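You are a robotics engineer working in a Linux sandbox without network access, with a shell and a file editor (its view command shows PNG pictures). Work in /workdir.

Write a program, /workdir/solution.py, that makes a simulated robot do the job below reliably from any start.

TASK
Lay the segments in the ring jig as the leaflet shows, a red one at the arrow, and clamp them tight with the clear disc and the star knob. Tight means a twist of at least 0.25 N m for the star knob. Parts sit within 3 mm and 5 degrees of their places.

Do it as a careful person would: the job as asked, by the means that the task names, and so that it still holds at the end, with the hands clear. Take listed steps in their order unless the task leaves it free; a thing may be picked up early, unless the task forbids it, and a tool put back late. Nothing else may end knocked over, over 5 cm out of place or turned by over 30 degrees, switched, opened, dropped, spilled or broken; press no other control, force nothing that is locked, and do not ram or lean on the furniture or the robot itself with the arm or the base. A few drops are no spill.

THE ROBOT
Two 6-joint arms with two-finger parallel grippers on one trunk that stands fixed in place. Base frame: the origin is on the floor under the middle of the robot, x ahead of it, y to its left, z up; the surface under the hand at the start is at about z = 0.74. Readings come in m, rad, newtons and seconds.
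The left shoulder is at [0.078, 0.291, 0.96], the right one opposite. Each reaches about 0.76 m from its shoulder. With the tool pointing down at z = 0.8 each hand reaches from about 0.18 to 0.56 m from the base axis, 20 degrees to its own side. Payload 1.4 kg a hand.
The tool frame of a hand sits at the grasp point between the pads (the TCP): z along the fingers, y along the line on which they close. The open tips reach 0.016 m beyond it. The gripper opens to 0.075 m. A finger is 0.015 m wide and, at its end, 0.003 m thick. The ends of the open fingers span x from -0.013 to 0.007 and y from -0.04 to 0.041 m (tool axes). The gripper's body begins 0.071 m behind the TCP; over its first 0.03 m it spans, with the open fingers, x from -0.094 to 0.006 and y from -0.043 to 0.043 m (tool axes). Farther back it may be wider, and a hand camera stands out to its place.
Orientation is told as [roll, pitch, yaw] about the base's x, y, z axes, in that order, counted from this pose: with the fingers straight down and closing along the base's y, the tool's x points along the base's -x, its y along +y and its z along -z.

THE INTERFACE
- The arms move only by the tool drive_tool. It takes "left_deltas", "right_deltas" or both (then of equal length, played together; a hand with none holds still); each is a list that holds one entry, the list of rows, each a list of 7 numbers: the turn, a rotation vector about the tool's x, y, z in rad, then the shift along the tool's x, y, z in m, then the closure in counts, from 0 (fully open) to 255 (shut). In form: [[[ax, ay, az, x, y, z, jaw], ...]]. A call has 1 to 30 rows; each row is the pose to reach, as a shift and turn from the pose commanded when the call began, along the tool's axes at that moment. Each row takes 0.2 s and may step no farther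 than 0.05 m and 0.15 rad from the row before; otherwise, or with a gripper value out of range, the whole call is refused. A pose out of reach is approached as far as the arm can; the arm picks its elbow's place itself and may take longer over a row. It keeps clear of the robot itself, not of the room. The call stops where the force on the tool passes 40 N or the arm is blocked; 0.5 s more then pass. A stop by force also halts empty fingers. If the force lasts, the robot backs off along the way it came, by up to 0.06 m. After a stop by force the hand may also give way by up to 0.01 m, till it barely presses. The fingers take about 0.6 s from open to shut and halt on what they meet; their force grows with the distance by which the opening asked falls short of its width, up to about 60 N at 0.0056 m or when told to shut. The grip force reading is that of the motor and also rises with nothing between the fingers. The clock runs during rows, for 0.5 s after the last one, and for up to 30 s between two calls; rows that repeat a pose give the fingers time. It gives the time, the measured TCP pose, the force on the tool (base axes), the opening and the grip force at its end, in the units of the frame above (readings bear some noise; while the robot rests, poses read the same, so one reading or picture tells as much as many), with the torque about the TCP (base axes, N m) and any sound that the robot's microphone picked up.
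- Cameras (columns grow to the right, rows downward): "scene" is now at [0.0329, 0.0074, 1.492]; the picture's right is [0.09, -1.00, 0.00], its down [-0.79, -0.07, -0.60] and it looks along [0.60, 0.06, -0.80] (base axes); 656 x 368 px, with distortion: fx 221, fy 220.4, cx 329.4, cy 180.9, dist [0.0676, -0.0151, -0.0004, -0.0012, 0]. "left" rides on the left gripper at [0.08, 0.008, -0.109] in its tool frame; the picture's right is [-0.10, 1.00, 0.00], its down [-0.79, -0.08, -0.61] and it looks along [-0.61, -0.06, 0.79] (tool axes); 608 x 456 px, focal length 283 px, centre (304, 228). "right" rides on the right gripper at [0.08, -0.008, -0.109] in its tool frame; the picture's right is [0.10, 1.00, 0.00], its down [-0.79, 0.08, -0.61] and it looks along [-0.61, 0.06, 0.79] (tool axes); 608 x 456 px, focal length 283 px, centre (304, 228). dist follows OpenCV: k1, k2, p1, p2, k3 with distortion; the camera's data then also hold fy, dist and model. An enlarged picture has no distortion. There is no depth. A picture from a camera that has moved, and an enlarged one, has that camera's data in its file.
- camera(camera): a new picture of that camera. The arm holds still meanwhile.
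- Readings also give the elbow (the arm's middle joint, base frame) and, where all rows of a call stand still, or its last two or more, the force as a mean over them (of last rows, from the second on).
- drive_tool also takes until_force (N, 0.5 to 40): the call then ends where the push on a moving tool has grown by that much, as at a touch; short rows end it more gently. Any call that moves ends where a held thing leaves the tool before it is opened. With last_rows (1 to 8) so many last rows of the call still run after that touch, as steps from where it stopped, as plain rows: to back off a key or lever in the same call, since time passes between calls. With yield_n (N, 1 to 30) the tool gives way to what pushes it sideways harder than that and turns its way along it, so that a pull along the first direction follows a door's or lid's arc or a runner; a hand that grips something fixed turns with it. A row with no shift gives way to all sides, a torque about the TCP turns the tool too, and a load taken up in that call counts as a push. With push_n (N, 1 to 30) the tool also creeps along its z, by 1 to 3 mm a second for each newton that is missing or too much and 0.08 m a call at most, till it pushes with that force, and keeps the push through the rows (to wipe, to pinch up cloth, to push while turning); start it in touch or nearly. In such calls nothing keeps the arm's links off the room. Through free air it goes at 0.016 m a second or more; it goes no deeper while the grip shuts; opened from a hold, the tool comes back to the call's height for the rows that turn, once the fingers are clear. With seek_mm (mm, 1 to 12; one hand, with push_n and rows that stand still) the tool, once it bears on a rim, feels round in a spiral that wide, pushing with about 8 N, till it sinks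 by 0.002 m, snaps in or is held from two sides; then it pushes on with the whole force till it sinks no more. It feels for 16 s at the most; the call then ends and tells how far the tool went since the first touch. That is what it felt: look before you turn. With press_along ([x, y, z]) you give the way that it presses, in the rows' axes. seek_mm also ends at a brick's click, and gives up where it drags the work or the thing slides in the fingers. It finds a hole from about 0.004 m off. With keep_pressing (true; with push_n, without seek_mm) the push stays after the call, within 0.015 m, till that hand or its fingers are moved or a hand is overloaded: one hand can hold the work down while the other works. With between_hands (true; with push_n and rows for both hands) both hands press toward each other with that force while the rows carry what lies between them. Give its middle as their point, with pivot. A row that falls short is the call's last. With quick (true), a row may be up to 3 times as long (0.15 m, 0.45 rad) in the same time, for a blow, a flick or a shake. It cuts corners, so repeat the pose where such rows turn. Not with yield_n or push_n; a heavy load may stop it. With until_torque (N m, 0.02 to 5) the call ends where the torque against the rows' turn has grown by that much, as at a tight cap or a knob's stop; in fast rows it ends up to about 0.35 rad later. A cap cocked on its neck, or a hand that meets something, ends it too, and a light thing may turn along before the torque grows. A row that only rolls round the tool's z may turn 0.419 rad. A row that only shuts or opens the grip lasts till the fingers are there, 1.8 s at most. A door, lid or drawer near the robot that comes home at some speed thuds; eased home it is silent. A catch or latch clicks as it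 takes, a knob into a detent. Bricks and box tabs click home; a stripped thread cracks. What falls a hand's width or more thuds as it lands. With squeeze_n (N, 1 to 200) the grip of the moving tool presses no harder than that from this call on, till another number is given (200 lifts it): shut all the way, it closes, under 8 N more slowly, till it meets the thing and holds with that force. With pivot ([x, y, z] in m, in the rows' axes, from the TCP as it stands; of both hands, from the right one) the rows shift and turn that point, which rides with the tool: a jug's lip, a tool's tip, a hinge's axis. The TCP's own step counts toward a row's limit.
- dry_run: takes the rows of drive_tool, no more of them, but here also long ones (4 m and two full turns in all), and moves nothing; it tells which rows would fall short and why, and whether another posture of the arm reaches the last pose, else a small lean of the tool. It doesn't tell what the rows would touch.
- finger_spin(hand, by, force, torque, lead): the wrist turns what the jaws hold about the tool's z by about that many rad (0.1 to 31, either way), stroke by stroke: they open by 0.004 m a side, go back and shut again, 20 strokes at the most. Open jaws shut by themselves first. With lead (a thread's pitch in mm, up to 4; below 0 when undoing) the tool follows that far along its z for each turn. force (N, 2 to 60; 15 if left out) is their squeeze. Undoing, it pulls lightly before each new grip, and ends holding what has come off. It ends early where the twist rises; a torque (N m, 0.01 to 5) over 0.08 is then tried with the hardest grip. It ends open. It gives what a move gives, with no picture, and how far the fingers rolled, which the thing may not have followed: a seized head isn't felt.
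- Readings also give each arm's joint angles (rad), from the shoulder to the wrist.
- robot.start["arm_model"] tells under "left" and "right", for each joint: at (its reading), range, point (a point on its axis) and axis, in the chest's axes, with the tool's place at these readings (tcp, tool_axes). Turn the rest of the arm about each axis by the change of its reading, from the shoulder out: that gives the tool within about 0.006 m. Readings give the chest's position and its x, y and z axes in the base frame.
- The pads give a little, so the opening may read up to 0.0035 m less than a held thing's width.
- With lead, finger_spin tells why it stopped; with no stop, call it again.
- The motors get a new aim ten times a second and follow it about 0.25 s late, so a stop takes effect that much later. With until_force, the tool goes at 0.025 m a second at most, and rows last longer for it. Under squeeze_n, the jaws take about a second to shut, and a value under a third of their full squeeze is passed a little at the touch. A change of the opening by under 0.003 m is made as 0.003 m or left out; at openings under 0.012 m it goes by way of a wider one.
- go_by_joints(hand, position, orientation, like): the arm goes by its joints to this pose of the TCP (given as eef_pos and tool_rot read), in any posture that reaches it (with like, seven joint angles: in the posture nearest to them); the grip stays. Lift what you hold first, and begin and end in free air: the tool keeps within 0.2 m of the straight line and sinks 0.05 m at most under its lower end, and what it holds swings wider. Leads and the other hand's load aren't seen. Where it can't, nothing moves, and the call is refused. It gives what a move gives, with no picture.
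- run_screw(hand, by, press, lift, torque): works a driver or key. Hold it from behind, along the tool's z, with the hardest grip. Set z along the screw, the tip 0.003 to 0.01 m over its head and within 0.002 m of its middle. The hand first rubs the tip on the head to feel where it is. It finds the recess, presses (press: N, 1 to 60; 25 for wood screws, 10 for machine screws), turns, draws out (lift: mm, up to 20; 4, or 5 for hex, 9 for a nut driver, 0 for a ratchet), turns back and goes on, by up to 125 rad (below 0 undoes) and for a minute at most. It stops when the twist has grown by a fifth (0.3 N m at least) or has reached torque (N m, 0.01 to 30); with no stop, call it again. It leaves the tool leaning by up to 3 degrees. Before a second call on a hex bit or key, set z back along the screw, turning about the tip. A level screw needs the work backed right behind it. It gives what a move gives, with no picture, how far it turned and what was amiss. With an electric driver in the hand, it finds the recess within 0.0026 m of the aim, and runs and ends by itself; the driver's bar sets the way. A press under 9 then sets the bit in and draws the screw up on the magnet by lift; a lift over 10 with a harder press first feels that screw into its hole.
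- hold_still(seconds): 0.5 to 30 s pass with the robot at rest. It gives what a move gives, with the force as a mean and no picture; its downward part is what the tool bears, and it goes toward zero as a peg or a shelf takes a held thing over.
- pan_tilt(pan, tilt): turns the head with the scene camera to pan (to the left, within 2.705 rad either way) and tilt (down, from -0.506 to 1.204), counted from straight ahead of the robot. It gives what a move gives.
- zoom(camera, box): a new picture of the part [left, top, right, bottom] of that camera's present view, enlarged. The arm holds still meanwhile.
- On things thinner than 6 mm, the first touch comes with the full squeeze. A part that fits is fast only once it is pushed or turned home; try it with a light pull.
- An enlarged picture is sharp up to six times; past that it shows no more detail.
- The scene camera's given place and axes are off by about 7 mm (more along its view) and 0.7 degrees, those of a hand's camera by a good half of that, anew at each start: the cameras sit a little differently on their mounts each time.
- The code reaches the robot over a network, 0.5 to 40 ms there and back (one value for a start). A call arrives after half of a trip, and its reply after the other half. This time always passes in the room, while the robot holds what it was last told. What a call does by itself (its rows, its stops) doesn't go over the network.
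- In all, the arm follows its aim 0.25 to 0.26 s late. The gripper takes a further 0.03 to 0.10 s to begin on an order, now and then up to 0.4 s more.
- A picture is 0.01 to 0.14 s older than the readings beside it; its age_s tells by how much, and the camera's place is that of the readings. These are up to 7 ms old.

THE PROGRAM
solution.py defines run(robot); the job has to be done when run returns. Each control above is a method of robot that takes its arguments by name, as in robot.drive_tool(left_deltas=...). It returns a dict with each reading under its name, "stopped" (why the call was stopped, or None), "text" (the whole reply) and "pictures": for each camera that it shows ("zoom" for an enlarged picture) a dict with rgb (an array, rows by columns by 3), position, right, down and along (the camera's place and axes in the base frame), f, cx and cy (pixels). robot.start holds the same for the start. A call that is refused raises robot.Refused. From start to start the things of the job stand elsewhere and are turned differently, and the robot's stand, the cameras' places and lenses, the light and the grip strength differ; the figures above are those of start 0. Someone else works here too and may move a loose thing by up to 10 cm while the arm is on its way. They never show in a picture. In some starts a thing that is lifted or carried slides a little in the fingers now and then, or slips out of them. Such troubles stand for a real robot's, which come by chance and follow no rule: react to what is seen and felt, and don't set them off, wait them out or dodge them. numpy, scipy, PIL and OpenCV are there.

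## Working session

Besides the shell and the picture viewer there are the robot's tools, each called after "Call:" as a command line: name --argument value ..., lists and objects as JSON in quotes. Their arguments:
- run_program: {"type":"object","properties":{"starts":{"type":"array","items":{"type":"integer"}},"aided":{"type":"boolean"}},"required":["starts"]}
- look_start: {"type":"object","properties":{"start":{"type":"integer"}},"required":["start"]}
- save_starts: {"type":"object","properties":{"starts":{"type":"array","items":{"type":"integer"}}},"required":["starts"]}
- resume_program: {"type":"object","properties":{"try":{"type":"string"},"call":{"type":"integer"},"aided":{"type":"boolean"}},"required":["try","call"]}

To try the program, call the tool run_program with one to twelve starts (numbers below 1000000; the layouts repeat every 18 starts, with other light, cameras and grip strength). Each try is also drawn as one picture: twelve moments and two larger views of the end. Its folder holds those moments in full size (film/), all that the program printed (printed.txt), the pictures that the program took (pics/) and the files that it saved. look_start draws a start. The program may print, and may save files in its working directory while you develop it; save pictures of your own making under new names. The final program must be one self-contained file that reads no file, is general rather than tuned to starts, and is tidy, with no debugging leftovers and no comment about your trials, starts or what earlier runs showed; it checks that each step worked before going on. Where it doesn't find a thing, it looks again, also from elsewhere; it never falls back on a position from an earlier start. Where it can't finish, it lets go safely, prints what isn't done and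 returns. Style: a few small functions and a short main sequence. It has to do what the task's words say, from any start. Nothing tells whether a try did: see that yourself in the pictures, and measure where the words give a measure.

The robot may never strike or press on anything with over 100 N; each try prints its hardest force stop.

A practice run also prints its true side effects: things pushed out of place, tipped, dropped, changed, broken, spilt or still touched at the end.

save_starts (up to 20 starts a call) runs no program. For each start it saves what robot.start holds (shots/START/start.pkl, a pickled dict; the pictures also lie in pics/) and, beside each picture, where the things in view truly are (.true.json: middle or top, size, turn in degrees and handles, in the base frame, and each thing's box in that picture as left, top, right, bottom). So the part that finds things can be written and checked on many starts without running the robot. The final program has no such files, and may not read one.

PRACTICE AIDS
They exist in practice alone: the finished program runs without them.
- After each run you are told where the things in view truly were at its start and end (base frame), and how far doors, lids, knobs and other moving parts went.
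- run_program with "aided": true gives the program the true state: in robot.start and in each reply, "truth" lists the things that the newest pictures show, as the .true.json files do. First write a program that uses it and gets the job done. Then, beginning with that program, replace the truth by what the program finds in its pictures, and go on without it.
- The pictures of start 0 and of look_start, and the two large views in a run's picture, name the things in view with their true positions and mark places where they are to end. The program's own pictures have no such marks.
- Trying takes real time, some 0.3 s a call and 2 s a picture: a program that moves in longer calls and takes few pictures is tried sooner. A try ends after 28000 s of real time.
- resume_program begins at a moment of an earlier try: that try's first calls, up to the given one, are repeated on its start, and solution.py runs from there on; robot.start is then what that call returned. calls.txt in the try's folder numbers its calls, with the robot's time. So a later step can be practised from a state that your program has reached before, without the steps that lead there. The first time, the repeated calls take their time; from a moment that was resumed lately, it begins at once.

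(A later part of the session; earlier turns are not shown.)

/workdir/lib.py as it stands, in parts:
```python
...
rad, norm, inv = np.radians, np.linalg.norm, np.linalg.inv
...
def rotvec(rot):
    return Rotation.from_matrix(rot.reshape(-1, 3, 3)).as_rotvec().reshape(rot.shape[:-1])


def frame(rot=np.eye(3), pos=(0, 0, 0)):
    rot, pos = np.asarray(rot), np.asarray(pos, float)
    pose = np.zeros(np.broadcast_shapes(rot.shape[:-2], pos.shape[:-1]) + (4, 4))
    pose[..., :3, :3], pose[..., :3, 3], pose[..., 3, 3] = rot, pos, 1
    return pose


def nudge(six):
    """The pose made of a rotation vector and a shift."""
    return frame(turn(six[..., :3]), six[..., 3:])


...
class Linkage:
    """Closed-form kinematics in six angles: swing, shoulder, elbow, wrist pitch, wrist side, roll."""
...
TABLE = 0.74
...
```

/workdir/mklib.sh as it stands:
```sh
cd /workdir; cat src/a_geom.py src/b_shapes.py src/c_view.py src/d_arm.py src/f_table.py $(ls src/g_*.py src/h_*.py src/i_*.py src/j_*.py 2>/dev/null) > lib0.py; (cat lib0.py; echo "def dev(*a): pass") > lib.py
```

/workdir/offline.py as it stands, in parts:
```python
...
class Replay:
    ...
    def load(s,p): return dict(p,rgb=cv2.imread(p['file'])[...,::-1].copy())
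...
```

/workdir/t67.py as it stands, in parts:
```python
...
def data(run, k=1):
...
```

```bash
cd /workdir && cat > t68.py <<'E'
from t67 import *
import glob
runs={}
for f in sorted(glob.glob('runs/02[678]_start*')+glob.glob('runs/033_start*')+glob.glob('runs/044_start*')):
    runs.setdefault(int(f.split('start')[1])%18,[]).append(f[5:])
R={}
for lay in sorted(runs):
    for run in runs[lay]:
        for k in (0,1):
            try: link,a,out,st=data(run,k)
            except Exception as e: print(run,e); continue
            R[run,k]=dict(lay=lay,link=vars(link),a={x:a[x] for x in('base','offsets','mount','told_mount')},out=out)
pickle.dump(R,open('armdata.pkl','wb'))
E
python3 t68.py; cat > t69.py <<'E'
from lib import *
import pickle
np.set_printoptions(precision=3, suppress=True, linewidth=200)
R=pickle.load(open('armdata.pkl','rb'))
F={}
for (run,k),d in R.items():
    out=d['out']
    if len(out)<25: continue
    link=Linkage.__new__(Linkage); link.__dict__.update(d['link'])
    mot=np.array([o[1] for o in out]); true=np.array([o[2] for o in out])@inv(d['a']['mount']); old=np.array([o[3] for o in out])
    w=np.array([1 if o[0]=='take' else .4 for o in out])[:,None]
    scale=np.r_[.002,.002,.012,.05,.05,.01,[.03]*3,[.1]*3]
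    P=frame(pos=link.foot*[1,1,0]+TABLE*Z)
    def pose(x): return P@nudge(x[:6])@inv(P)@link.pose(mot+x[6:])
    def miss(x):
        t=inv(true)@pose(x); return np.r_[x/scale,(w*rotvec(t[:,:3,:3])/.008).ravel(),(w*t[:,:3,3]/.002).ravel()]
    x=least_squares(miss,np.zeros(12),x_scale=scale).x
    e=norm((pose(x)-true)[:,:3,3],axis=1); e0=norm((old-true)[:,:3,3],axis=1)
    F[run,k]=x
    if not any(r!=run and kk==k and R[r,kk]['lay']==d['lay'] for r,kk in F) or d['lay']==2:
        print(f"{d['lay']:2d} {run[4:]:9s}{'LR'[k]} n{len(out):3d} b",(x[3:6]*1e3).round(0),'off',x[6:],f'rms {np.sqrt((e**2).mean())*1e3:.1f} max {e.max()*1e3:.0f} | old {np.sqrt((e0**2).mean())*1e3:.1f} {e0.max()*1e3:.0f}')
pickle.dump(F,open('armfits.pkl','wb'))
E
python3 t69.py
```

```text
 0 start54  R n 50 b [14. -4.  2.] off [ 0.017 -0.     0.014 -0.035  0.025  0.056] rms 2.3 max 11 | old 2.4 11
 1 start37  R n 56 b [3. 7. 2.] off [ 0.013 -0.     0.011  0.027  0.03  -0.015] rms 1.3 max 2 | old 2.2 5
 2 start38  R n 54 b [ 50.  -5. -10.] off [ 0.003 -0.004 -0.003  0.195 -0.04  -0.036] rms 3.7 max 7 | old 5.0 10
 2 start56  L n 28 b [3. 8. 2.] off [ 0.007  0.009 -0.005  0.03  -0.009  0.054] rms 2.4 max 4 | old 2.3 4
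 2 start56  R n 54 b [41.  1. -8.] off [ 0.007  0.009 -0.01   0.189 -0.04  -0.027] rms 2.3 max 5 | old 3.4 9
 2 start110 R n 58 b [ 43. -13.  -8.] off [-0.004 -0.004  0.008  0.183 -0.042 -0.038] rms 2.4 max 5 | old 3.8 7
 3 start21  R n 74 b [15. -8.  3.] off [-0.003  0.007  0.002  0.004 -0.017 -0.022] rms 1.1 max 3 | old 1.8 5
 4 start40  R n 80 b [17. -0.  3.] off [-0.003  0.004  0.006  0.013 -0.028 -0.035] rms 1.0 max 2 | old 1.6 6
 5 start41  L n 33 b [-2. 12.  5.] off [ 0.014  0.011  0.007  0.023  0.01  -0.002] rms 2.0 max 3 | old 1.5 2
 5 start41  R n 41 b [-12.  10.   2.] off [ 0.002  0.001  0.    -0.026 -0.023 -0.03 ] rms 0.9 max 2 | old 1.1 3
 6 start42  R n 65 b [-0. -1.  3.] off [ 0.001  0.002  0.01  -0.035 -0.009 -0.008] rms 1.7 max 7 | old 1.8 9
 7 start61  L n 30 b [-14.  13.  -0.] off [ 0.005  0.007 -0.019 -0.045  0.027 -0.03 ] rms 2.0 max 4 | old 1.7 4
 7 start61  R n 44 b [-5. 10.  9.] off [ 0.002  0.016  0.013 -0.051  0.016 -0.075] rms 1.7 max 6 | old 1.8 6
 8 start44  L n 31 b [13. -3. -2.] off [-0.008  0.016 -0.02   0.076 -0.042  0.045] rms 3.0 max 5 | old 3.8 9
 8 start44  R n 48 b [-2. -1.  2.] off [ 0.008  0.003  0.004 -0.028  0.024 -0.013] rms 1.2 max 2 | old 1.3 2
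 9 start45  L n 48 b [13. -7. -2.] off [ 0.013  0.002 -0.003  0.072  0.045 -0.025] rms 1.3 max 2 | old 1.7 5
 9 start45  R n 32 b [  7. -12.   2.] off [0.005 0.002 0.005 0.031 0.022 0.032] rms 1.3 max 3 | old 1.5 3
10 start28  L n 38 b [-3. 11.  4.] off [ 0.007  0.01  -0.004 -0.024  0.022  0.015] rms 1.8 max 4 | old 1.7 3
10 start28  R n 32 b [ 8. 12.  1.] off [ 0.015  0.001 -0.     0.022  0.053 -0.002] rms 1.0 max 2 | old 1.3 4
11 start29  L n 41 b [-9.  0.  4.] off [-0.005  0.001  0.008 -0.033 -0.015 -0.025] rms 1.0 max 2 | old 1.7 4
11 start29  R n 30 b [-6.  1. -2.] off [ 0.004 -0.005  0.002 -0.001  0.021 -0.048] rms 1.2 max 3 | old 1.3 2
12 start48  R n 67 b [ 7. -3.  1.] off [-0.004  0.004 -0.001 -0.017 -0.025 -0.01 ] rms 1.3 max 2 | old 1.9 6
13 start49  R n 67 b [  3. -14.   0.] off [ 0.011 -0.     0.004  0.044  0.031 -0.017] rms 1.8 max 10 | old 2.5 11
14 start32  R n 66 b [17. 10.  3.] off [ 0.02   0.005  0.008  0.013  0.041 -0.039] rms 1.0 max 2 | old 1.8 6
15 start51  R n 46 b [-4. 12.  4.] off [-0.001  0.002  0.014 -0.018  0.005 -0.014] rms 1.0 max 2 | old 1.2 3
16 start52  R n 60 b [-14.  -0.   1.] off [-0.017 -0.    -0.003 -0.042  0.003  0.064] rms 1.0 max 2 | old 1.3 3
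17 start53  L n 30 b [16. -1.  2.] off [-0.     0.008 -0.006  0.013  0.027 -0.04 ] rms 1.7 max 4 | old 1.7 3
17 start53  R n 56 b [17. -4.  1.] off [-0.003 -0.004  0.013  0.022  0.017 -0.037] rms 1.0 max 2 | old 1.8 6
```

```bash
cd /workdir && ls && wc -l src/*.py && cat final.sh mk.sh
```

```text
armdata.pkl
armfits.pkl
cal9.pkl
cal_006_start7.pkl
cock0.pkl
cock1.pkl
dev_tail.txt
devlog.txt
ed.py
exp_base.txt
exp_collect.txt
exp_knob.txt
exp_play.txt
exp_scene.txt
exp_settle.txt
exp_touch.txt
final.sh
final_034.py
fric_probe.py
jig_g.pkl
jigfit.py
kin0.py
knobs.pkl
laid.pkl
lg.sh
lib.py
lib0.py
mk.sh
mklib.sh
mont.py
o1.txt
o2.txt
o_new.txt
o_old.txt
offline.py
pics
probe.py
r48.pkl
runs
shots
solution.py
src
src_019
src_023
src_025
src_026
src_033
src_034
src_034pre
start0
state.py
summ.py
t1.py
t10.py
t11.py
t12.py
t13.py
t14.py
t15.py
t16.py
t17.py
t18.py
t19.py
t2.py
t20.py
t21.py
t22.py
t23.py
t24.py
t25.py
t26.py
t27.py
t28.py
t29.py
t3.py
t30.py
t31.py
t32.py
t33.py
t34.py
t35.py
t36.py
t37.py
t38.py
t39.py
t4.py
t40.py
t41.py
t42.py
t43.py
t44.py
t45.py
t46.py
t47.py
t48.py
t49.py
t5.py
t50.py
t51.py
t52.py
t53.py
t54.py
t55.py
t56.py
t57.py
t58.py
t59.py
t6.py
t60.py
t61.py
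t62.py
t63.py
t64.py
t65.py
t66.py
t67.py
t68.py
t69.py
t7.py
t8.py
t9.py
v
  123 src/a_geom.py
  121 src/b_shapes.py
  129 src/c_view.py
  183 src/d_arm.py
  329 src/f_table.py
   52 src/g_cal.py
  181 src/h_plan.py
  232 src/i_act.py
   65 src/j_main.py
 1415 total
cd /workdir; sh mklib.sh; grep -v "# DEV$" lib0.py > solution.py; python3 -c "import ast;ast.parse(open('solution.py').read())"
cd /workdir; sh mklib.sh; cat lib0.py dev_tail.txt > solution.py
for s in "$@"; do echo "$s" >> solution.py; done
python3 -c "import ast;ast.parse(open('solution.py').read())"
```

```bash
cd /workdir && cat src/d_arm.py src/g_cal.py
```

```text
# ---------------------------------------------------------------- the arms

OPEN = 0.075
FRICTION = np.array([0.004, 0.016, 0.013, 0.011, 0.008, 0.009])  # how far each joint trails its aim, rad
SWING_PLAY = 0.003  # the first joint's link trails its motor by this much
STALL = 0.04  # a blocked tool that is this near to its aim may go on
REST = {'left': np.array([0, -0.45, 1.55, 1.5, 0, 0]), 'right': np.array([-1.0, -0.45, 1.55, 1.5, 0, 0])}
LOG = []  # DEV


class Trouble(Exception):
    """A step that didn't work out; the job looks again and goes on."""


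class Arm:
    """One arm. Its poses are true ones: the readings, corrected by what its camera has seen of the jig."""

    def __init__(self, robot, side):
        self.robot, self.side, self.swing, self.held = robot, side, 0.0, None
        self.link = Linkage(robot.start['arm_model'][side], robot.start['chest position'])
        self.low, self.high = self.link.low + 0.02, self.link.high - 0.02
        self.note(robot.start)
        self.aim, self.aim_known, self.opening, self.lag = self.motors, False, OPEN, np.array([-FRICTION, FRICTION])
        self.picture = robot.start['pictures'][side]
        self.base, self.offsets = np.eye(4), np.zeros(6)
        self.other_hand = self.link.pose(REST['left' if side == 'right' else 'right'])[:2, 3] - 2 * self.link.foot[1] * Y[:2]
        self.mount = self.told_mount = inv(self.link.pose(self.motors)) @ camera_pose(self.picture)

    def note(self, reply):
        """Takes in the readings of a reply, and raises Trouble after a stop or a slip."""
        rot = Rotation.from_euler('xyz', reply[self.side + '_tool_rot']).as_matrix() @ DOWN
        self.motors = self.link.angles(frame(rot, reply[self.side + '_eef_pos']))
        self.swing = np.clip(self.swing, self.motors[0] - SWING_PLAY, self.motors[0] + SWING_PLAY)
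        self.angles, self.width = np.r_[self.swing, self.motors[1:]], reply[self.side + '_grip_width']
        self.twist = reply[self.side + '_wrist_torque'][2]
        hitch = reply.get('stopped') or next((key for key in reply if 'out of reach' in key), None)
        if hitch:
            short = norm((self.link.pose(self.aim) - self.link.pose(self.motors))[:3, 3])
            hitch = None if 'was blocked;' in hitch and short < STALL else hitch
            self.aim, self.aim_known = self.motors, self.aim_known and not hitch
        if self.held and (self.width < 0.012 or 'left the tool' in str(hitch)):
            self.held, hitch = None, 'the part slipped out of its fingers'
        if hitch:
            raise Trouble(f'the {self.side} arm stopped: {hitch}')

    @property
    def pose(self):
        return self.pose_at(self.angles)

    def pose_at(self, angles):
        return self.base @ self.link.pose(angles + self.offsets)

    def angles_for(self, pose):
        return self.link.angles(inv(self.base) @ pose, 0.2 + max(self.offsets[2], 0)) - self.offsets

    def leeway(self, pose):
        """How far the arm stays from its joints' ends, from straight or folded, from the stand and from the other hand.
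        It counts in rad; below 0 is out of reach."""
        angles, wrist = self.angles_for(pose), pose[..., :2, :3] @ self.link.wrist + pose[..., :2, 3]
        ends = np.minimum(angles - self.link.low, self.link.high - angles).min(-1) - 0.06
        elbow = np.minimum(angles[..., 2] + min(self.offsets[2], 0) - 0.3, 2.2 - angles[..., 2])
        room = np.minimum(6 * (wrist[..., 0] - STAND - 0.08), 4 * (norm(wrist - self.other_hand, axis=-1) - 0.21))
        return np.min([ends, elbow, room, 1.15 - abs(angles[..., 0])], 0)

    def drive(self, path, **options):
        """Plays a list of joint aims as rows. Each call begins with the last row of the one before."""
        for first in range(0, max(len(path) - 1, 1), 29):
            part = np.array(path[first:first + 30])
            steps = inv(self.link.pose(self.aim)) @ self.link.pose(part)
            jaw = np.full(len(part), round(255 * (1 - np.clip(self.opening / OPEN, 0, 1))))
            rows = np.c_[rotvec(steps[:, :3, :3]), steps[:, :3, 3], jaw].tolist()
            reply = self.robot.drive_tool(**{self.side + '_deltas': [rows]}, **options)
            self.aim = part[-1]
            self.note(reply)

    def rows_to(self, start, end, pace):
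        poses = self.link.pose(np.linspace(start, end, 21))
        shift = norm(np.diff(poses[:, :3, 3], axis=0), axis=1).max()
        spin = norm(rotvec(np.swapaxes(poses[:-1, :3, :3], 1, 2) @ poses[1:, :3, :3]), axis=1).max()
        return list(np.linspace(start, end, int(20 * max(shift / pace, spin / 0.14)) + 2)[1:])

    def go(self, waypoints, pace=0.04, free=True):
        """Goes through these joint angles at pace metres a row, aiming ahead by what friction will take off.
        How much that is, each joint learns from where it comes to rest in free air."""
        path, passed, ahead, run = [self.aim], self.angles, self.aim - self.angles, np.zeros(6)
        for angles in waypoints:
            step = angles - passed
            moving = np.minimum(abs(step) / 0.003, 1)
            ahead = ahead + moving * (np.where(step > 0, self.lag[1], self.lag[0]) - ahead)
            path += self.rows_to(path[-1], np.clip(angles + ahead, self.low, self.high), pace)
            passed, run = angles, np.where((moving == 1) & (step * run < 0), step, run + step)
        self.drive(path[1:])
        if abs(run[0]) > 2 * SWING_PLAY:
            self.angles[0] = self.swing = self.motors[0] - np.copysign(SWING_PLAY, run[0])
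        learning = 0.4 * (free and self.aim_known) * np.array([run < -0.008, run > 0.008])
        self.lag += learning * np.clip(path[-1] - self.angles - self.lag, -0.01, 0.01)

    def line(self, pose, pace=0.015, free=True):
        """Goes straight to that pose."""
        start, shares = self.pose, np.linspace(0, 1, 5)[1:, None]
        path = frame(turn(shares * rotvec(pose[:3, :3] @ start[:3, :3].T)) @ start[:3, :3],
                     start[:3, 3] + shares * (pose - start)[:3, 3])
        self.go(self.angles_for(path if norm((pose - start)[:3, 3]) > 0.03 else path[-1:]), pace, free)
        LOG.append(('line', self.side, start, pose, self.pose, self.angles_for(pose), self.angles, self.aim))  # DEV

    def settle(self, pose, tolerance, back=0.015, tries=4):
        """Comes down on that pose with all joints sliding, over again till it rests near enough to it."""
        goal, above = self.angles_for(np.array([pose, backed(pose, back)]))
        run_up = above - np.where(abs(goal - above) < 0.015, np.copysign(0.012, goal - above), 0)
        for _ in range(tries):
            start = self.pose  # DEV
            self.go([run_up, above, goal], 0.006)
            LOG.append(('settle', self.side, start, pose, self.pose, goal, self.angles, self.aim))  # DEV
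            if norm((self.pose - pose)[:3, 3] * [1, 1, 0.5]) < tolerance:
                return

    def lifted(self, angles, level):
        """These joint angles with the arm raised at the shoulder till the tool is at that level."""
        raised = np.clip(angles + np.outer(np.arange(0, 1, 0.01), [0, -1, 0, 1, 0, 0]), self.low, self.high)
        return raised[abs(self.pose_at(raised)[:, 2, 3] - level).argmin()]

    def travel(self, pose, heights):
        """Goes up, across clear of everything, and down to that pose."""
        goal = self.angles_for(pose)
        for level in (0.87, 0.9, 0.94, 0.98):
            ends = [self.lifted(self.angles, level), self.lifted(goal, level)]
            across = self.pose_at(np.linspace(*ends, 40))
            lowest = apply(across, gripper_points(OPEN))[..., 2].min()
            if lowest > TABLE + STUD_TOP + 0.035 and heights.clearance(across, OPEN).min() > 0:
                break
        else:
            ends.insert(1, np.r_[(ends[0][0] + goal[0]) / 2, REST[self.side][1:]])
        self.go(ends)
        self.go([goal], 0.025)

    def grip(self, opening, squeeze=200):
        self.opening = opening
        self.drive([self.aim], squeeze_n=squeeze)

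    def park(self):
        """Goes to the rest pose, which also tells again where the arm's aim is."""
        self.go([REST[self.side]])
        pose = self.link.pose(REST[self.side])
        angles = Rotation.from_matrix(pose[:3, :3] @ DOWN).as_euler('xyz')
        self.note(self.robot.go_by_joints(hand=self.side, position=pose[:3, 3].tolist(), orientation=angles.tolist()))
        self.aim, self.aim_known = REST[self.side], True

    def look(self, point=None, span=None):
        """A view of the hand's camera, whole or span metres wide round a point."""
        self.note(self.robot.hold_still(seconds=0.5))
        camera = self.pose @ self.mount
        if point is None:
            return View(self.robot.camera(camera=self.side)['pictures'][self.side], camera)
        box = View(self.picture, camera).box(point, span)
        return View(self.robot.zoom(camera=self.side, box=box)['pictures']['zoom'], camera)

    def masked(self, view):
        """Marks the gripper as hidden in a view of its camera."""
        for side, level in itertools.product((-1, 1), range(len(FINGER) - 1)):
            view.hide(apply(self.pose, finger_corners(self.width, side)[level:level + 2].reshape(-1, 3)))
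        view.hide(apply(self.pose, combinations((-0.094, 0.007), (-0.06, 0.06), (-0.055, -0.12)).T))
        return view

    def calibrate(self, sightings, tips=None):
        """Fits the arm's base, joint offsets and camera mount to camera poses seen and to the open fingertips."""
        angles, cameras = map(np.array, zip(*sightings))
        scale = np.r_[[0.01] * 3, [0.006] * 3, [0.05] * 6, [0.006] * 3, [0.004] * 3]

        def adopt(x):
            self.base, self.offsets, self.mount = nudge(x[:6]), x[6:12], self.told_mount @ nudge(x[12:])

        def misses(x):
            adopt(x)
            tools = inv(cameras @ inv(self.mount)) @ self.pose_at(angles)
            parts = [x / scale, rotvec(tools[:, :3, :3]) / 0.004, tools[:, :3, 3] / 0.0007]
            if tips is not None:
                local = apply(inv(self.mount), np.array([[0.007, -0.0387, 0.0135], [0.007, 0.0387, 0.0135]]))
                parts.append((local[:, :2] / local[:, 2:] - tips) / 0.001)
            return np.concatenate([part.ravel() for part in parts])

        adopt(least_squares(misses, np.zeros(18), x_scale=scale, loss='soft_l1', f_scale=2).x)


# ---------------------------------------------------------------- learning where the hands truly are

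def fingertips(views):
    """The two fingertips as rays of the camera: the top ends of what is dark in all pictures."""
    bright = np.max([view.rgb.max(2) for view in views], 0).astype(np.float32)
    bright = cv2.resize(bright, None, fx=4, fy=4, interpolation=cv2.INTER_CUBIC)
    body = cv2.resize(views[0].hidden, None, fx=4, fy=4, interpolation=cv2.INTER_NEAREST)[20:-20, 20:-20] > 0
    level = 0.7 * np.median(bright[20:-20, 20:-20][body]) + 0.3 * np.median(bright[20:-20, 20:-20][~body])
    columns, rows = blobs(bright < level, 0)[0].T
    tips = []
    for half in (columns < bright.shape[1] / 2, columns >= bright.shape[1] / 2):
        top = rows[half].min()
        tips.append([columns[half][rows[half] < top + 4].mean() + 0.5, top])
    return (np.array(tips) / 4 - 0.5 - views[0].middle) / views[0].f


def viewpoints(arm, table, target, distances, count):
    """Tool poses, as unlike as can be, from which the hand's camera sees the target above the fingers."""
    yaw, lean, roll, distance = combinations(rad(np.arange(0, 360, 30)), rad([0, 15, 30, 45]),
                                             rad(np.arange(0, 360, 20)), distances)
    rot = about(Z, yaw) @ about(Y, lean) @ about(Z, roll) @ DOWN
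    sight = arm.mount[:3, 3] + np.outer(distance, [-0.45, 0, 0.89])
    poses = frame(rot, target - (rot @ sight[..., None])[..., 0])
    steep = unit((poses @ arm.mount)[:, :3, 3] - target)[:, 2] > 0.68
    poses = poses[steep & (poses[:, 2, 3] > TABLE + 0.12) & (arm.leeway(poses) > 0.08)]
    poses = poses[table.fixed.clearance(poses, OPEN) > 0.04]
    angles = arm.angles_for(poses) * [3, 2, 1, 1, 3, 1]
    chosen = list(np.argsort(-norm(angles - np.median(angles, 0), axis=1))[:1])
    while len(chosen) < min(count, len(poses)):
        chosen.append(norm(angles[:, None] - angles[chosen], axis=2).min(1).argmax())
    return poses[sorted(chosen, key=lambda i: angles[i, 5])]


def calibrate(arm, table):
    """Looks at the jig from several postures, to learn where the hand and its camera truly are."""
    views, sightings = [], []
    for angles in arm.angles_for(viewpoints(arm, table, table.jig[:3, 3] + RIM * Z, (0.22, 0.27, 0.32), 8)):
        arm.travel(arm.pose_at(angles), table.fixed)
        views.append(arm.masked(arm.look()))
        span = np.arange(-4, 5) * 0.008 if len(sightings) < 3 else np.arange(-2, 3) * 0.006
        seen, score = best_fit(views[-1], JIG, around(table.jig, span, span), 7, np.array([0.1] * 3 + [0.03] * 3))
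        dev('cal', arm, f'{score:.2f} {(seen - table.jig)[:3, 3].round(4)}', views[-1], (JIG, seen))  # DEV
        if score > 0.35:
            sightings.append((arm.angles, table.jig @ inv(seen) @ views[-1].pose))
            arm.calibrate(sightings)
    arm.park()
    if len(sightings) < 6:
        raise Trouble(f'the {arm.side} hand did not see the jig')
    arm.calibrate(sightings, fingertips(views))
    dev('calibrated', arm, str([len(sightings), arm.offsets.round(3), arm.base[:3, 3].round(4), arm.mount[:3, 3].round(4)]))  # DEV
```

```bash
cd /workdir && sh final.sh && cp solution.py final_cur.py && cat src/h_plan.py src/i_act.py src/j_main.py
```

```text
# ---------------------------------------------------------------- choosing grasps and places

HOVER = 0.06
BENT = 0.55  # an elbow that is straighter than this holds the hand poorly
BETWEEN_ARMS = np.array([0.34, 0])
NEVER = 100.0  # the cost of what can't be done
GRASP = [('pose', float, (4, 4)), ('entry', float, (4, 4)), ('width', float), ('opening', float), ('cost', float)]
Move = collections.namedtuple('Move', 'cost arm part grasp')


def grasp_table(poses, width, costs, ways):
    """A record for each tool pose, in the part's frame, and each way to come at it: with some room beside the pads,
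    and straight or with a tilt that the part follows as they shut."""
    records = []
    for room, tilt in ways:
        entries = poses @ frame(pos=0.008 * Z) @ frame(about(X, tilt)) @ frame(pos=-0.008 * Z)
        extra = 150 * (0.009 - room) + 5 * abs(tilt)
        records += [(pose, entry, width, width + 2 * room, cost + extra) for pose, entry, cost in zip(poses, entries, costs)]
    return np.array(records, GRASP)


def segment_grasps(closing, width, outward, face, least, extra, tilts=()):
    """Grasps along one axis of a segment, in which the pads cover at least that share of the face."""
    sign, angle, shift, depth = combinations((1, -1), rad(np.arange(0, 360, 7.5)),
                                             (-0.007, -0.0035, 0, 0.0035), (-0.005, -0.001, 0.002, 0.005))
    y, z = np.outer(sign, closing), about(closing, angle) @ np.roll(closing, 1)
    poses = frame(np.stack([np.cross(y, z), y, z], -1), outward * Y) @ frame(pos=np.c_[-shift, 0 * shift, depth - 0.016])
    patch = apply(inv(poses), np.unique(combinations(*[np.linspace(-1, 1, 12)] * 3).T * face, axis=0) + outward * Y)
    share = ((patch[..., 2] < 0.016) & (patch[..., 0] < 0.007) & (patch[..., 0] > patch[..., 2] - 0.02)).mean(1)
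    costs = extra - 0.6 * np.log(share + 0.01) + 30 * abs(shift + 0.002)
    ways = [(0.0035, 0)] + list(itertools.product((0.006, 0.009), (0, *tilts)))
    return grasp_table(poses[share > least], width, costs[share > least], ways)


def round_grasps(step, widest, depth, lean_cost):
    """Grasps across the hub or the knob, up to some degrees off its axis, with the fingertips that far past its middle.
    Those from which the hand's camera would see it edge on cost more."""
    yaw, lean = combinations(rad(np.arange(0, 360, step)), rad(np.arange(-widest, widest + 1, 7.5)))
    poses = frame(about(Z, yaw) @ about(Y, lean) @ DOWN, np.outer(0.004 * np.sin(1.3 * abs(lean)) + 0.004 - depth, Z))
    costs = np.minimum(lean_cost * abs(lean), 3) + 4 * (abs(np.cos(lean - rad(24))) < 0.35)
    return grasp_table(poses @ frame(pos=-0.012 * Z), 0.041, costs, [(0.005, 0), (0.009, 0)])


GRASPS = {DISC: round_grasps(15, 30, 0.0005, 1), KNOB: round_grasps(30, 150, 0.003, 10),
          SEGMENT: np.r_[segment_grasps(Y, 0.030, 0.0, (0.011, 0, 0.01), 0.2, 0),
                         segment_grasps(Z, 0.020, 0.001, (0.014, 0.014, 0), 0.11, 0, (-0.42, -0.25, 0.25, 0.42)),
                         segment_grasps(X, 0.038, 0.013, (0, 0.002, 0.01), 0.35, 1.2),
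                         segment_grasps(X, 0.037, 0.006, (0, 0.002, 0.01), 0.35, 4)]}
# How far from flat a part may be let go.
TIPPING = {SEGMENT: rad([0, 12, 24, 32, 40]), KNOB: rad([0, 15, 30, 45, 60, 70, 90]), DISC: [0]}


def strain(arm, tools, rise=HOVER):
    """A cost for leaning, for stretching and for nearing the arm's limits, at these poses and above them."""
    above = backed(tools, rise)
    leeway = np.minimum(arm.leeway(tools), arm.leeway(above))
    lean, stretch = np.arccos(np.clip(-tools[..., 2, 2], -1, 1)), np.maximum(BENT - arm.angles_for(above)[..., 2], 0)
    return np.where((leeway > 0) & (lean < rad(60)), 1.5 * lean ** 2 + 10 * stretch + np.exp(-abs(leeway) / 0.12), NEVER)


def crowding(gaps, weight=1000):
    """A cost for a gripper that passes things by less than its margins."""
    return np.where(gaps > -0.003, weight * np.maximum(0.002 - gaps, 0), NEVER)


def graspable(arm, part, heights):
    """The grasps by which this arm can take the part, with what they cost there."""
    grasps = GRASPS[part.shape].copy()
    grasps['cost'] += strain(arm, part.pose @ grasps['entry'])
    grasps = grasps[grasps['cost'] < NEVER]
    gaps = [heights.clearance(backed(part.pose @ grasps['entry'], back), grasps['opening']) for back in (0, 0.012, 0.03)]
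    shut = heights.clearance(part.pose @ grasps['entry'], grasps['width'] + 0.002)
    grasps['cost'] += crowding(np.min(gaps, 0)) + 3 * (shut < -0.003)
    return grasps[grasps['cost'] < NEVER]


def seats(kind):
    """The poses, in the jig's frame, in which a part of that kind may end."""
    if kind in SEATED:
        return frame(about(Z, rad(np.arange(0, 360, 10))), SEATED[kind] * Z)
    return POCKETS[np.array(PATTERN) == kind]


def seat_costs(arm, table, kind, heights, holds):
    """For each tool pose on the part and each seat: the cost of lowering the part into it."""
    poses = table.jig @ seats(kind)
    tools = poses @ holds[:, None]
    if kind in SEATED:
        return np.where(holds[:, None, 2, 2] < -0.8, strain(arm, tools), NEVER)
    costs = strain(arm, tools, 0.04) + 2 * (1 - abs(holds[:, None, 2, 2]))
    costs[abs(holds[:, 1, 1]) < 0.95] = NEVER
    costs[:, heights.gap(poses, SEGMENT_TOP.points * 0.8) < 0.005] = NEVER
    able = costs < NEVER
    costs[able] += crowding(np.minimum(*(heights.clearance(tools[able], opening) for opening in (0.030, 0.038))), 300)
    return costs


def rest_places(arms, table, kind):
    """Free places and turns for a part to lie flat, each with the cost of bringing it to its seat from there."""
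    heights, spots = table.heights(), combinations(np.arange(0.29, 0.56, 0.015), np.arange(-0.45, 0.3, 0.015), [0]).T
    patch = np.concatenate([ring(radius, 0, 60) for radius in np.arange(0, 0.085 if kind == 'disc' else 0.05, 0.008)])
    levels = heights.under(spots[:, None] + patch)
    spots[:, 2] = levels[:, 0]
    spots = spots[(np.ptp(levels, axis=1) < 0.001) & (levels[:, 0] < TABLE + BOARD + 0.001)]
    spots = spots[np.argsort(norm(spots[:, :2] - BETWEEN_ARMS, axis=1))[:90:9]]
    places = frame(about(Z, rad(np.arange(0, 360, 15))), spots[:, None])
    grasps = GRASPS[SHAPES[kind]]
    grasps, costs = grasps[grasps['opening'] > grasps['width'] + 0.017], np.full(places.shape[:2], 10.0)
    for arm in arms:
        laying = grasps['cost'] + seat_costs(arm, table, kind, heights, grasps['pose']).min(1)
        best = np.argsort(laying)[:60]
        tools = shifted(places, 0.01 * Z)[:, :, None] @ grasps['pose'][best]
        totals = strain(arm, tools) + laying[best]
        tools = np.take_along_axis(tools, totals.argmin(-1)[..., None, None, None], 2)[:, :, 0]
        costs = np.minimum(costs, totals.min(-1) + crowding(heights.clearance(tools, 0.048)))
    costs = np.max([np.roll(costs, step, 1) for step in (-1, 0, 1)], 0)
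    costs += 2 * norm(spots[:, None, :2] - BETWEEN_ARMS, axis=-1)
    return places.reshape(-1, 4, 4), costs.ravel()


def plan_release(arm, shape, grasps, rests, heights):
    """The best of these grasps for setting a part down, flat or so that it tips flat: cost, grasp and tool pose."""
    flips = (0, np.pi) if shape is SEGMENT else [0]
    index, flip, tip = combinations(np.argsort(grasps['cost'])[:500], flips, TIPPING[shape])
    grasps = grasps[index.astype(int)]
    tools = frame(about(Y, flip)) @ grasps['pose']
    tools = frame(turn(unit(np.cross(tools[:, :3, 2], -Z)) * tip[:, None])) @ tools
    tools = shifted(tools, np.outer(-apply(tools @ inv(grasps['pose']), shape.corners)[..., 2].min(1), Z))
    lean = np.arccos(np.clip(-tools[:, 2, 2], -1, 1))
    drop = np.maximum(0.002 - Heights().clearance(shifted(tools, TABLE * Z), grasps['width'] + 0.01), 0)
    costs = grasps['cost'] + 2 * tip + lean ** 2 + 400 * drop + NEVER * (lean > rad(60))
    best = np.argsort(costs)[:100]
    tools = rests[0][:, None] @ shifted(tools, np.outer(drop, Z))[best]
    costs = costs[best] + rests[1][:, None] + strain(arm, tools)
    for place, way in zip(*np.unravel_index(np.argsort(costs, None)[:3000], costs.shape)):
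        grasp, tool = grasps[best[way]], tools[place, way]
        way_out = np.array([tool, backed(tool, 0.03)])
        if costs[place, way] < NEVER and heights.clearance(way_out, grasp['width'] + 0.01).min() > 0.001:
            return costs[place, way], grasp, tool
    return NEVER, None, None


def plan_move(arms, table, parts, whim):
    """The best way to lay one of these parts at once, or else to set one down so that it can be laid from there.
    whim varies the choice and sets it against setting down."""
    picks, moves = [], []
    for part in parts:
        part.turn_up(Z)
        heights = table.heights(without=part)
        picks += [(arm, part, grasps, heights) for arm in arms if len(grasps := graspable(arm, part, heights))]
    for arm, part, grasps, heights in picks:
        grasps['cost'] += whim * abs(grasps['pose'][:, :3, :3].reshape(-1, 9) @ np.random.randn(9))
        if part.kind == table.due:
            totals = grasps['cost'] + seat_costs(arm, table, part.kind, heights, grasps['pose']).min(1)
            moves.append(Move(totals.min(), arm, part, grasps[totals.argmin()]))
    if min([move.cost for move in moves], default=NEVER) > 2.5:
        rests = {kind: rest_places(arms, table, kind) for kind in {part.kind for part in parts}}
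        for arm, part, grasps, heights in picks:
            cost, grasp, _ = plan_release(arm, part.shape, grasps, rests[part.kind], heights)
            moves.append(Move(cost + 1 + 5 * whim, arm, part, grasp))
    return min((move for move in moves if move.cost < NEVER), key=lambda move: move.cost, default=None)


def in_the_way(arms, table, part):
    """The other parts that lie near the hand in the best grasp of this one."""
    grasps = np.concatenate([graspable(arm, part, table.fixed) for arm in arms])
    hand = apply(part.pose @ grasps['entry'][np.argsort(grasps['cost'])[:1]], gripper_points(0.05))
    return [other for other in table.loose if other is not part and (norm(hand - other.pose[:3, 3], axis=-1) < 0.04).any()]


def choose_move(arms, table, whim):
    """First what lies astray on the jig, then a part that is due, or else one that is in its way."""
    astray = [part for part in table.loose if norm((part.pose - table.jig)[:2, 3]) < (0.16 if part.shape is DISC else 0.09)]
    due = [part for part in table.loose if part.kind == table.due]
    move = plan_move(arms, table, astray, whim) or plan_move(arms, table, due, whim) \
        or plan_move(arms, table, [other for part in due for other in in_the_way(arms, table, part)], whim)
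    if not move:
        raise Trouble(f'no {table.due} part can be taken')
    return move


# ---------------------------------------------------------------- taking and laying parts

SEARCH = np.arange(-2, 3) * 0.005
ON_PADS = np.array([0.005, 1, 0.005, 0.1, 0.0003, 0.1])
SLIGHTLY = np.array([0.1, 0.1, 0.1, 0.02, 0.02, 0.02])
BEVEL = 0.00075  # a held segment lies this much nearer to the camera's side than its edges tell
LEAD_IN = 0.0075  # the knob rests this far above its seat before its thread takes
TIGHT = 0.45  # the twist at which the knob is left, N m
# Poses of the knob that look alike from afar: turned a little, or upside down.
LOOK_ALIKES = np.concatenate([frame(about(Z, rad([0, 20, -20]))) @ side for side in (np.eye(4), frame(DOWN, 0.008 * Z))])


def angle_between(pose, other):
    return norm(rotvec(pose[:3, :3].T @ other[:3, :3]))


def withdraw(arms):
    for arm in arms:
        if abs(arm.aim - REST[arm.side]).max() > 0.001:
            arm.go([arm.angles_for(backed(arm.pose, 0.02)), arm.lifted(arm.angles, 0.92)])
            arm.park()


def search(arms, table):
    """Looks over the table with the hands' cameras till a part that is due turns up."""
    for arm, aside in ((arms[0], 0.25 * Y), (arms[1], -0.25 * Y), (arms[1], -0.1 * X)):
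        for pose in viewpoints(arm, table, table.jig[:3, 3] + aside, (0.38, 0.44), 2):
            if all(part.kind != table.due for part in table.loose):
                arm.travel(pose, table.heights())
                view = arm.masked(arm.look())
                table.find_loose(view, arm.look)
                dev('search', arm, ''.join(p.kind[0] for p in table.loose), view, *[(p.shape, p.pose) for p in table.loose])  # DEV
        withdraw([arm])


def close_on(arm, part, grasp):
    """Lowers the fingers round a part, shuts them and lifts it."""
    tool, arm.opening = part.pose @ grasp['entry'], grasp['opening']
    arm.settle(backed(tool, 0.025), 0.001 + (grasp['opening'] - grasp['width']) / 16)
    arm.line(tool, 0.01, free=False)
    if (arm.pose - tool)[2, 3] < 0.006:
        arm.grip(0)
    dev('grip', arm, f'width {arm.width:.4f} miss {((arm.pose - tool)[:3, 3] * 1e3).round(1)}')  # DEV
    if abs(arm.width - grasp['width']) > 0.005:
        let_go(arm, max(grasp['opening'], min(arm.width + 0.008, OPEN)))
        raise Trouble('the fingers did not close on the part')
    arm.held = Part(part.kind, inv(grasp['pose']))
    arm.line(backed(tool, 0.04))


def let_go(arm, opening):
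    arm.held = None
    arm.grip(opening)
    arm.line(backed(arm.pose, 0.04))


def take(arms, table, whim):
    """Chooses a part, finds it again from close above it and picks it up. Gives the arm that holds it."""
    for _ in range(3):
        _, arm, part, grasp = choose_move(arms, table, whim)
        dev('move', arm, f'{part.kind} at {part.pose[:3, 3].round(3)} c{_:.1f} w{grasp["width"] * 1e3:.0f}/{grasp["opening"] * 1e3:.0f} tilt{np.degrees(angle_between(grasp["pose"], grasp["entry"])):.0f}')  # DEV
        withdraw([other for other in arms if other is not arm])
        arm.opening = OPEN
        arm.travel(backed(part.pose @ grasp['entry'], HOVER), table.heights())
        view = arm.masked(arm.look(part.pose[:3, 3], 0.2))
        guesses = around(part.pose, SEARCH, SEARCH)[:, None] @ (LOOK_ALIKES if part.shape is KNOB else np.eye(4))
        seen, score = best_fit(view, part.shape, guesses, 8, FREE if part.shape is SEGMENT else SLIGHTLY)
        dev('take', arm, f'{score:.2f} off {((seen - part.pose)[:3, 3] * 1e3).round(1)} {np.degrees(angle_between(seen, part.pose)):.1f}deg', view, (part.shape, seen))  # DEV
        if score < 0.42:
            table.loose.remove(part)
            raise Trouble('the part is not where it was')
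        as_planned = angle_between(seen, part.pose) < rad(12) and abs(seen[2, 3] - part.pose[2, 3]) < 0.008
        part.pose = seen if face_down(part.shape, seen) is None else face_down(part.shape, seen)
        if as_planned and arm.leeway(part.pose @ grasp['entry']) > -0.05:
            table.loose.remove(part)
            close_on(arm, part, grasp)
            return arm
    raise Trouble('it is not clear how the part lies')


def find_held(arm, view):
    """Finds where the held part sits between the fingers, and tells whether it did.
    Faces that lie on the pads can only slide on them."""
    pose, leeway = arm.held.pose, FREE
    if arm.width < 0.033:
        closing = pose[:3, abs(pose[1, :3]).argmax()]
        pose = frame(swing_onto(closing * np.sign(closing[1]), Y) @ pose[:3, :3], pose[:3, 3])
    if arm.width < 0.033 or arm.held.shape is not SEGMENT:
        spin = 0.3 * abs(pose[:3, 2]) * (arm.held.shape is KNOB)
        pose, leeway = shifted(pose, -pose[1, 3] * Y), ON_PADS + np.r_[spin, 0, 0, 0]
    x, z, slew = combinations(0.8 * SEARCH, 0.8 * SEARCH, 45 * SEARCH)
    guesses = frame(about(Y, slew) @ pose[:3, :3], pose[:3, 3] + np.c_[x, 0 * x, z])
    seen, score = best_fit(view.seen_from(arm.mount), arm.held.shape, guesses, 8, leeway)
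    dev('hold', arm, f'{score:.2f} moved {((seen - arm.held.pose)[:3, 3] * 1e3).round(1)} {np.degrees(angle_between(seen, arm.held.pose)):.1f}deg', view, (arm.held.shape, arm.pose @ seen))  # DEV
    if score > 0.4:
        arm.held.pose = shifted(seen, BEVEL * X) if arm.held.shape is SEGMENT else seen
    return score > 0.4


def sight_jig(arm, table, view, jig):
    """Where the jig is for this hand in this posture."""
    shape = table.laid_jig(arm.masked(view), jig)
    if arm.held:
        view.hide(apply(arm.pose, arm.held.corners))
    seen, score = best_fit(view, shape, around(jig, SEARCH[1:4], SEARCH[1:4]), 8, SLIGHTLY)
    dev('jig', arm, f'{score:.2f} off {((seen - jig)[:3, 3] * 1e3).round(1)} {np.degrees(angle_between(seen, jig)):.1f}deg', view, (shape, seen))  # DEV
    if score < 0.3:
        raise Trouble('the jig is not where it was')
    return seen


def insert(arm, table, seat, entry):
    """Brings the held part over its seat by sight and lowers it, and tells whether it went in.
    entry is how far above the seat it begins to go in."""
    def tool_at(height):
        return jig @ shifted(seat, height * Z) @ inv(arm.held.pose)

    def miss():
        return (inv(jig) @ arm.pose @ arm.held.pose - seat)[:3, 3]

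    def look(free):
        nonlocal jig
        view = arm.look(arm.pose[:3, 3], 0.2)
        found = not free or find_held(arm, view)
        jig = sight_jig(arm, table, view, jig)
        return found

    def lower(height):
        arm.line(tool_at(height - 0.002), 0.005, free=False)
        dev('down', arm, f'{(miss() * 1e3).round(1)}')  # DEV
        look(free=False)
        dev('seen', arm, f'{(miss() * 1e3).round(1)}')  # DEV
        return miss()[2] < height + 0.004

    jig = table.jig
    arm.travel(tool_at(entry + 0.024), table.heights())
    for _ in range(5):
        if not look(free=True) or strain(arm, tool_at(0), 0) >= NEVER:
            break
        arm.settle(tool_at(entry + 0.005), 0.001)
        look(free=True)
        dev('above', arm, f'{(miss() * 1e3).round(1)}')  # DEV
        if norm(miss()[:2]) > 0.0012:
            arm.settle(tool_at(entry + 0.005), 0.001)
        if (entry < 0.015 or lower(entry - 0.007)) and lower(0):
            return True
        arm.line(tool_at(entry + 0.02))
    return False


def lay(arm, table):
    """Lays the held part in a seat that this grasp allows, and tells whether it did."""
    part = arm.held
    costs = seat_costs(arm, table, part.kind, table.heights(), inv(part.pose)[None])[0]
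    seat = seats(part.kind)[costs.argmin()]
    dev('place', arm, f'{costs.argmin()} {costs.min():.2f}')  # DEV
    if part.shape is SEGMENT:
        seat, entry = seat @ frame(pos=0.0005 * Y), 0.02 if part.kind == LAYING_ORDER[-1] else RIM - FLOOR
    else:
        seat, entry = (seat, STUD_TOP - FLOOR - 0.02) if part.shape is DISC else (shifted(seat, LEAD_IN * Z), 0.005)
    went_in = costs.min() < NEVER and insert(arm, table, seat, entry)
    if went_in:
        let_go(arm, 0.038 if part.shape is SEGMENT else 0.056)
    return went_in


def set_down(arms, arm, table):
    """Puts the held part on a free place, turned so that it can be laid from there."""
    part, heights = arm.held, table.heights()
    grasps = grasp_table([inv(part.pose)], arm.width + 0.001, [0], [(0.005, 0)])
    _, grasp, tool = plan_release(arm, part.shape, grasps, rest_places(arms, table, part.kind), heights)
    if tool is None:
        raise Trouble('there is no place to put the part')
    arm.travel(backed(tool, 0.03), heights)
    arm.line(shifted(tool, -0.0015 * Z), 0.008, free=False)
    let_go(arm, grasp['opening'])


def move_part(arms, table, whim):
    """Takes a part, unless a hand holds one already, and lays it in its seat or else sets it down."""
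    if not any(arm.held for arm in arms):
        search(arms, table)
    arm = next((arm for arm in arms if arm.held), None) or take(arms, table, whim)
    found = find_held(arm, arm.look(arm.pose[:3, 3], 0.2))
    arm.held.turn_up(-Z)
    if not (found and arm.held.kind == table.due and lay(arm, table)):
        set_down(arms, arm, table)


# ---------------------------------------------------------------- the knob

def longest_stroke(arms, table):
    """The arm that can turn the knob farthest in one go, and its tool poses on the way, in the jig's frame."""
    strokes = []
    for arm, lean in itertools.product(arms, rad([0, -10, 10, -20, 20])):
        turns = about(Z, -rad(np.arange(0, 720, 10))) @ about(Y, lean) @ DOWN
        tools = frame(turns, SEATED['knob'] * Z) @ frame(pos=-0.013 * Z)
        able = np.r_[False, strain(arm, table.jig @ tools, 0.02) < NEVER, False]
        strokes += [(min(end - first, 18) - 10 * abs(lean), arm, tools[first:end])
                    for first, end in np.nonzero(np.diff(able))[0].reshape(-1, 2)]
    if not strokes:
        raise Trouble('the knob is out of reach')
    return max(strokes, key=lambda stroke: stroke[0])[1:]


def screw_down(arms, table):
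    """Turns the knob stroke by stroke till its twist, less the joints' friction, shows it tight."""
    arm, stroke = longest_stroke(arms, table)
    arm.opening, twists = 0.058, []
    arm.travel(backed(table.jig @ stroke[0], 0.03), table.heights())
    view = arm.look(arm.pose[:3, 3], 0.2)
    view.hide(apply(table.jig, barrel(0.024, 0.04, 0.09)))
    tools = sight_jig(arm, table, view, table.jig) @ stroke
    arm.settle(tools[0], 0.001)
    while len(twists) < 360:
        arm.grip(0)
        if not 0.035 < arm.width < 0.046:
            break
        for angles in arm.angles_for(shifted(tools[1:], -0.0015 * Z)):
            arm.go([angles], free=False)
            twists.append(arm.twist)
            if arm.twist > TIGHT + min(np.median(twists), 0.2):
                dev('tight', arm, f'{len(twists)} {twists[-8:]} {np.median(twists)}')  # DEV
                table.tight = True
                return let_go(arm, 0.058)
        dev('stroke', arm, f'{arm.width} {twists[-len(tools) + 1:]}')  # DEV
        arm.grip(0.058)
        arm.go(arm.angles_for(tools[::-1]))
    let_go(arm, 0.058)
    raise Trouble('the knob does not come tight')


# ---------------------------------------------------------------- the job

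PATIENCE = 12  # how many steps in a row may bring no progress


def get_ready(robot, arms, pan):
    """Finds the work with the head turned to pan, and lets both arms learn where their hands are."""
    table = Table(robot, pan)
    table.survey()
    for arm in arms:
        calibrate(arm, table)
    return table


def undone(table):
    """What is still to be done, in words; nothing when the job is finished."""
    if not table:
        return 'the jig was not found'
    if not table.topmost:
        return f'{12 - len(table.filled)} segments, the disc and the knob are not in place'
    if table.topmost.kind == 'disc':
        return 'the knob is not on the stud'
    if not table.tight:
        return 'the knob is not tight'
    if table.topmost.pose[2, 3] > TABLE + SEATED['knob'] + 0.003:
        return 'the knob has jammed above its seat'


def clear_hands(arms, table):
    """Sets down what is still held and parks the arms."""
    for arm in arms:
        with contextlib.suppress(Trouble, arm.robot.Refused):
            if arm.held:
                set_down(arms, arm, table)
        with contextlib.suppress(Trouble, arm.robot.Refused):
            withdraw([arm])


def run(robot):
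    arms, table = [Arm(robot, side) for side in ('left', 'right')], None
    arms, table = dev_resume(robot, arms)  # DEV
    reached = stalls = 0
    while stalls < PATIENCE:
        try:
            withdraw(arms)
            table = table or get_ready(robot, arms, -0.15 + 0.25 * np.sin(stalls))
            dev_state(arms, table)  # DEV
            table.survey()
            dev('survey', None, f'filled {table.filled} loose {"".join(s.kind[0] if s.shape is SEGMENT else s.kind[0].upper() for s in table.loose)}')  # DEV
            if table.progress > reached:
                reached, stalls = table.progress, 0
            if table.tight:
                break
            if table.topmost and table.topmost.kind == 'knob':
                screw_down(arms, table)
            else:
                move_part(arms, table, 0.3 * max(stalls - 1, 0))
        except (Trouble, robot.Refused) as trouble:
            print('Trying again:', trouble)
            dev('TROUBLE', None, str(trouble))  # DEV
        stalls += 1
    clear_hands(arms, table)
    print(f'Not done: {undone(table)}.' if undone(table) else 'Done: the ring is laid and clamped.')
```

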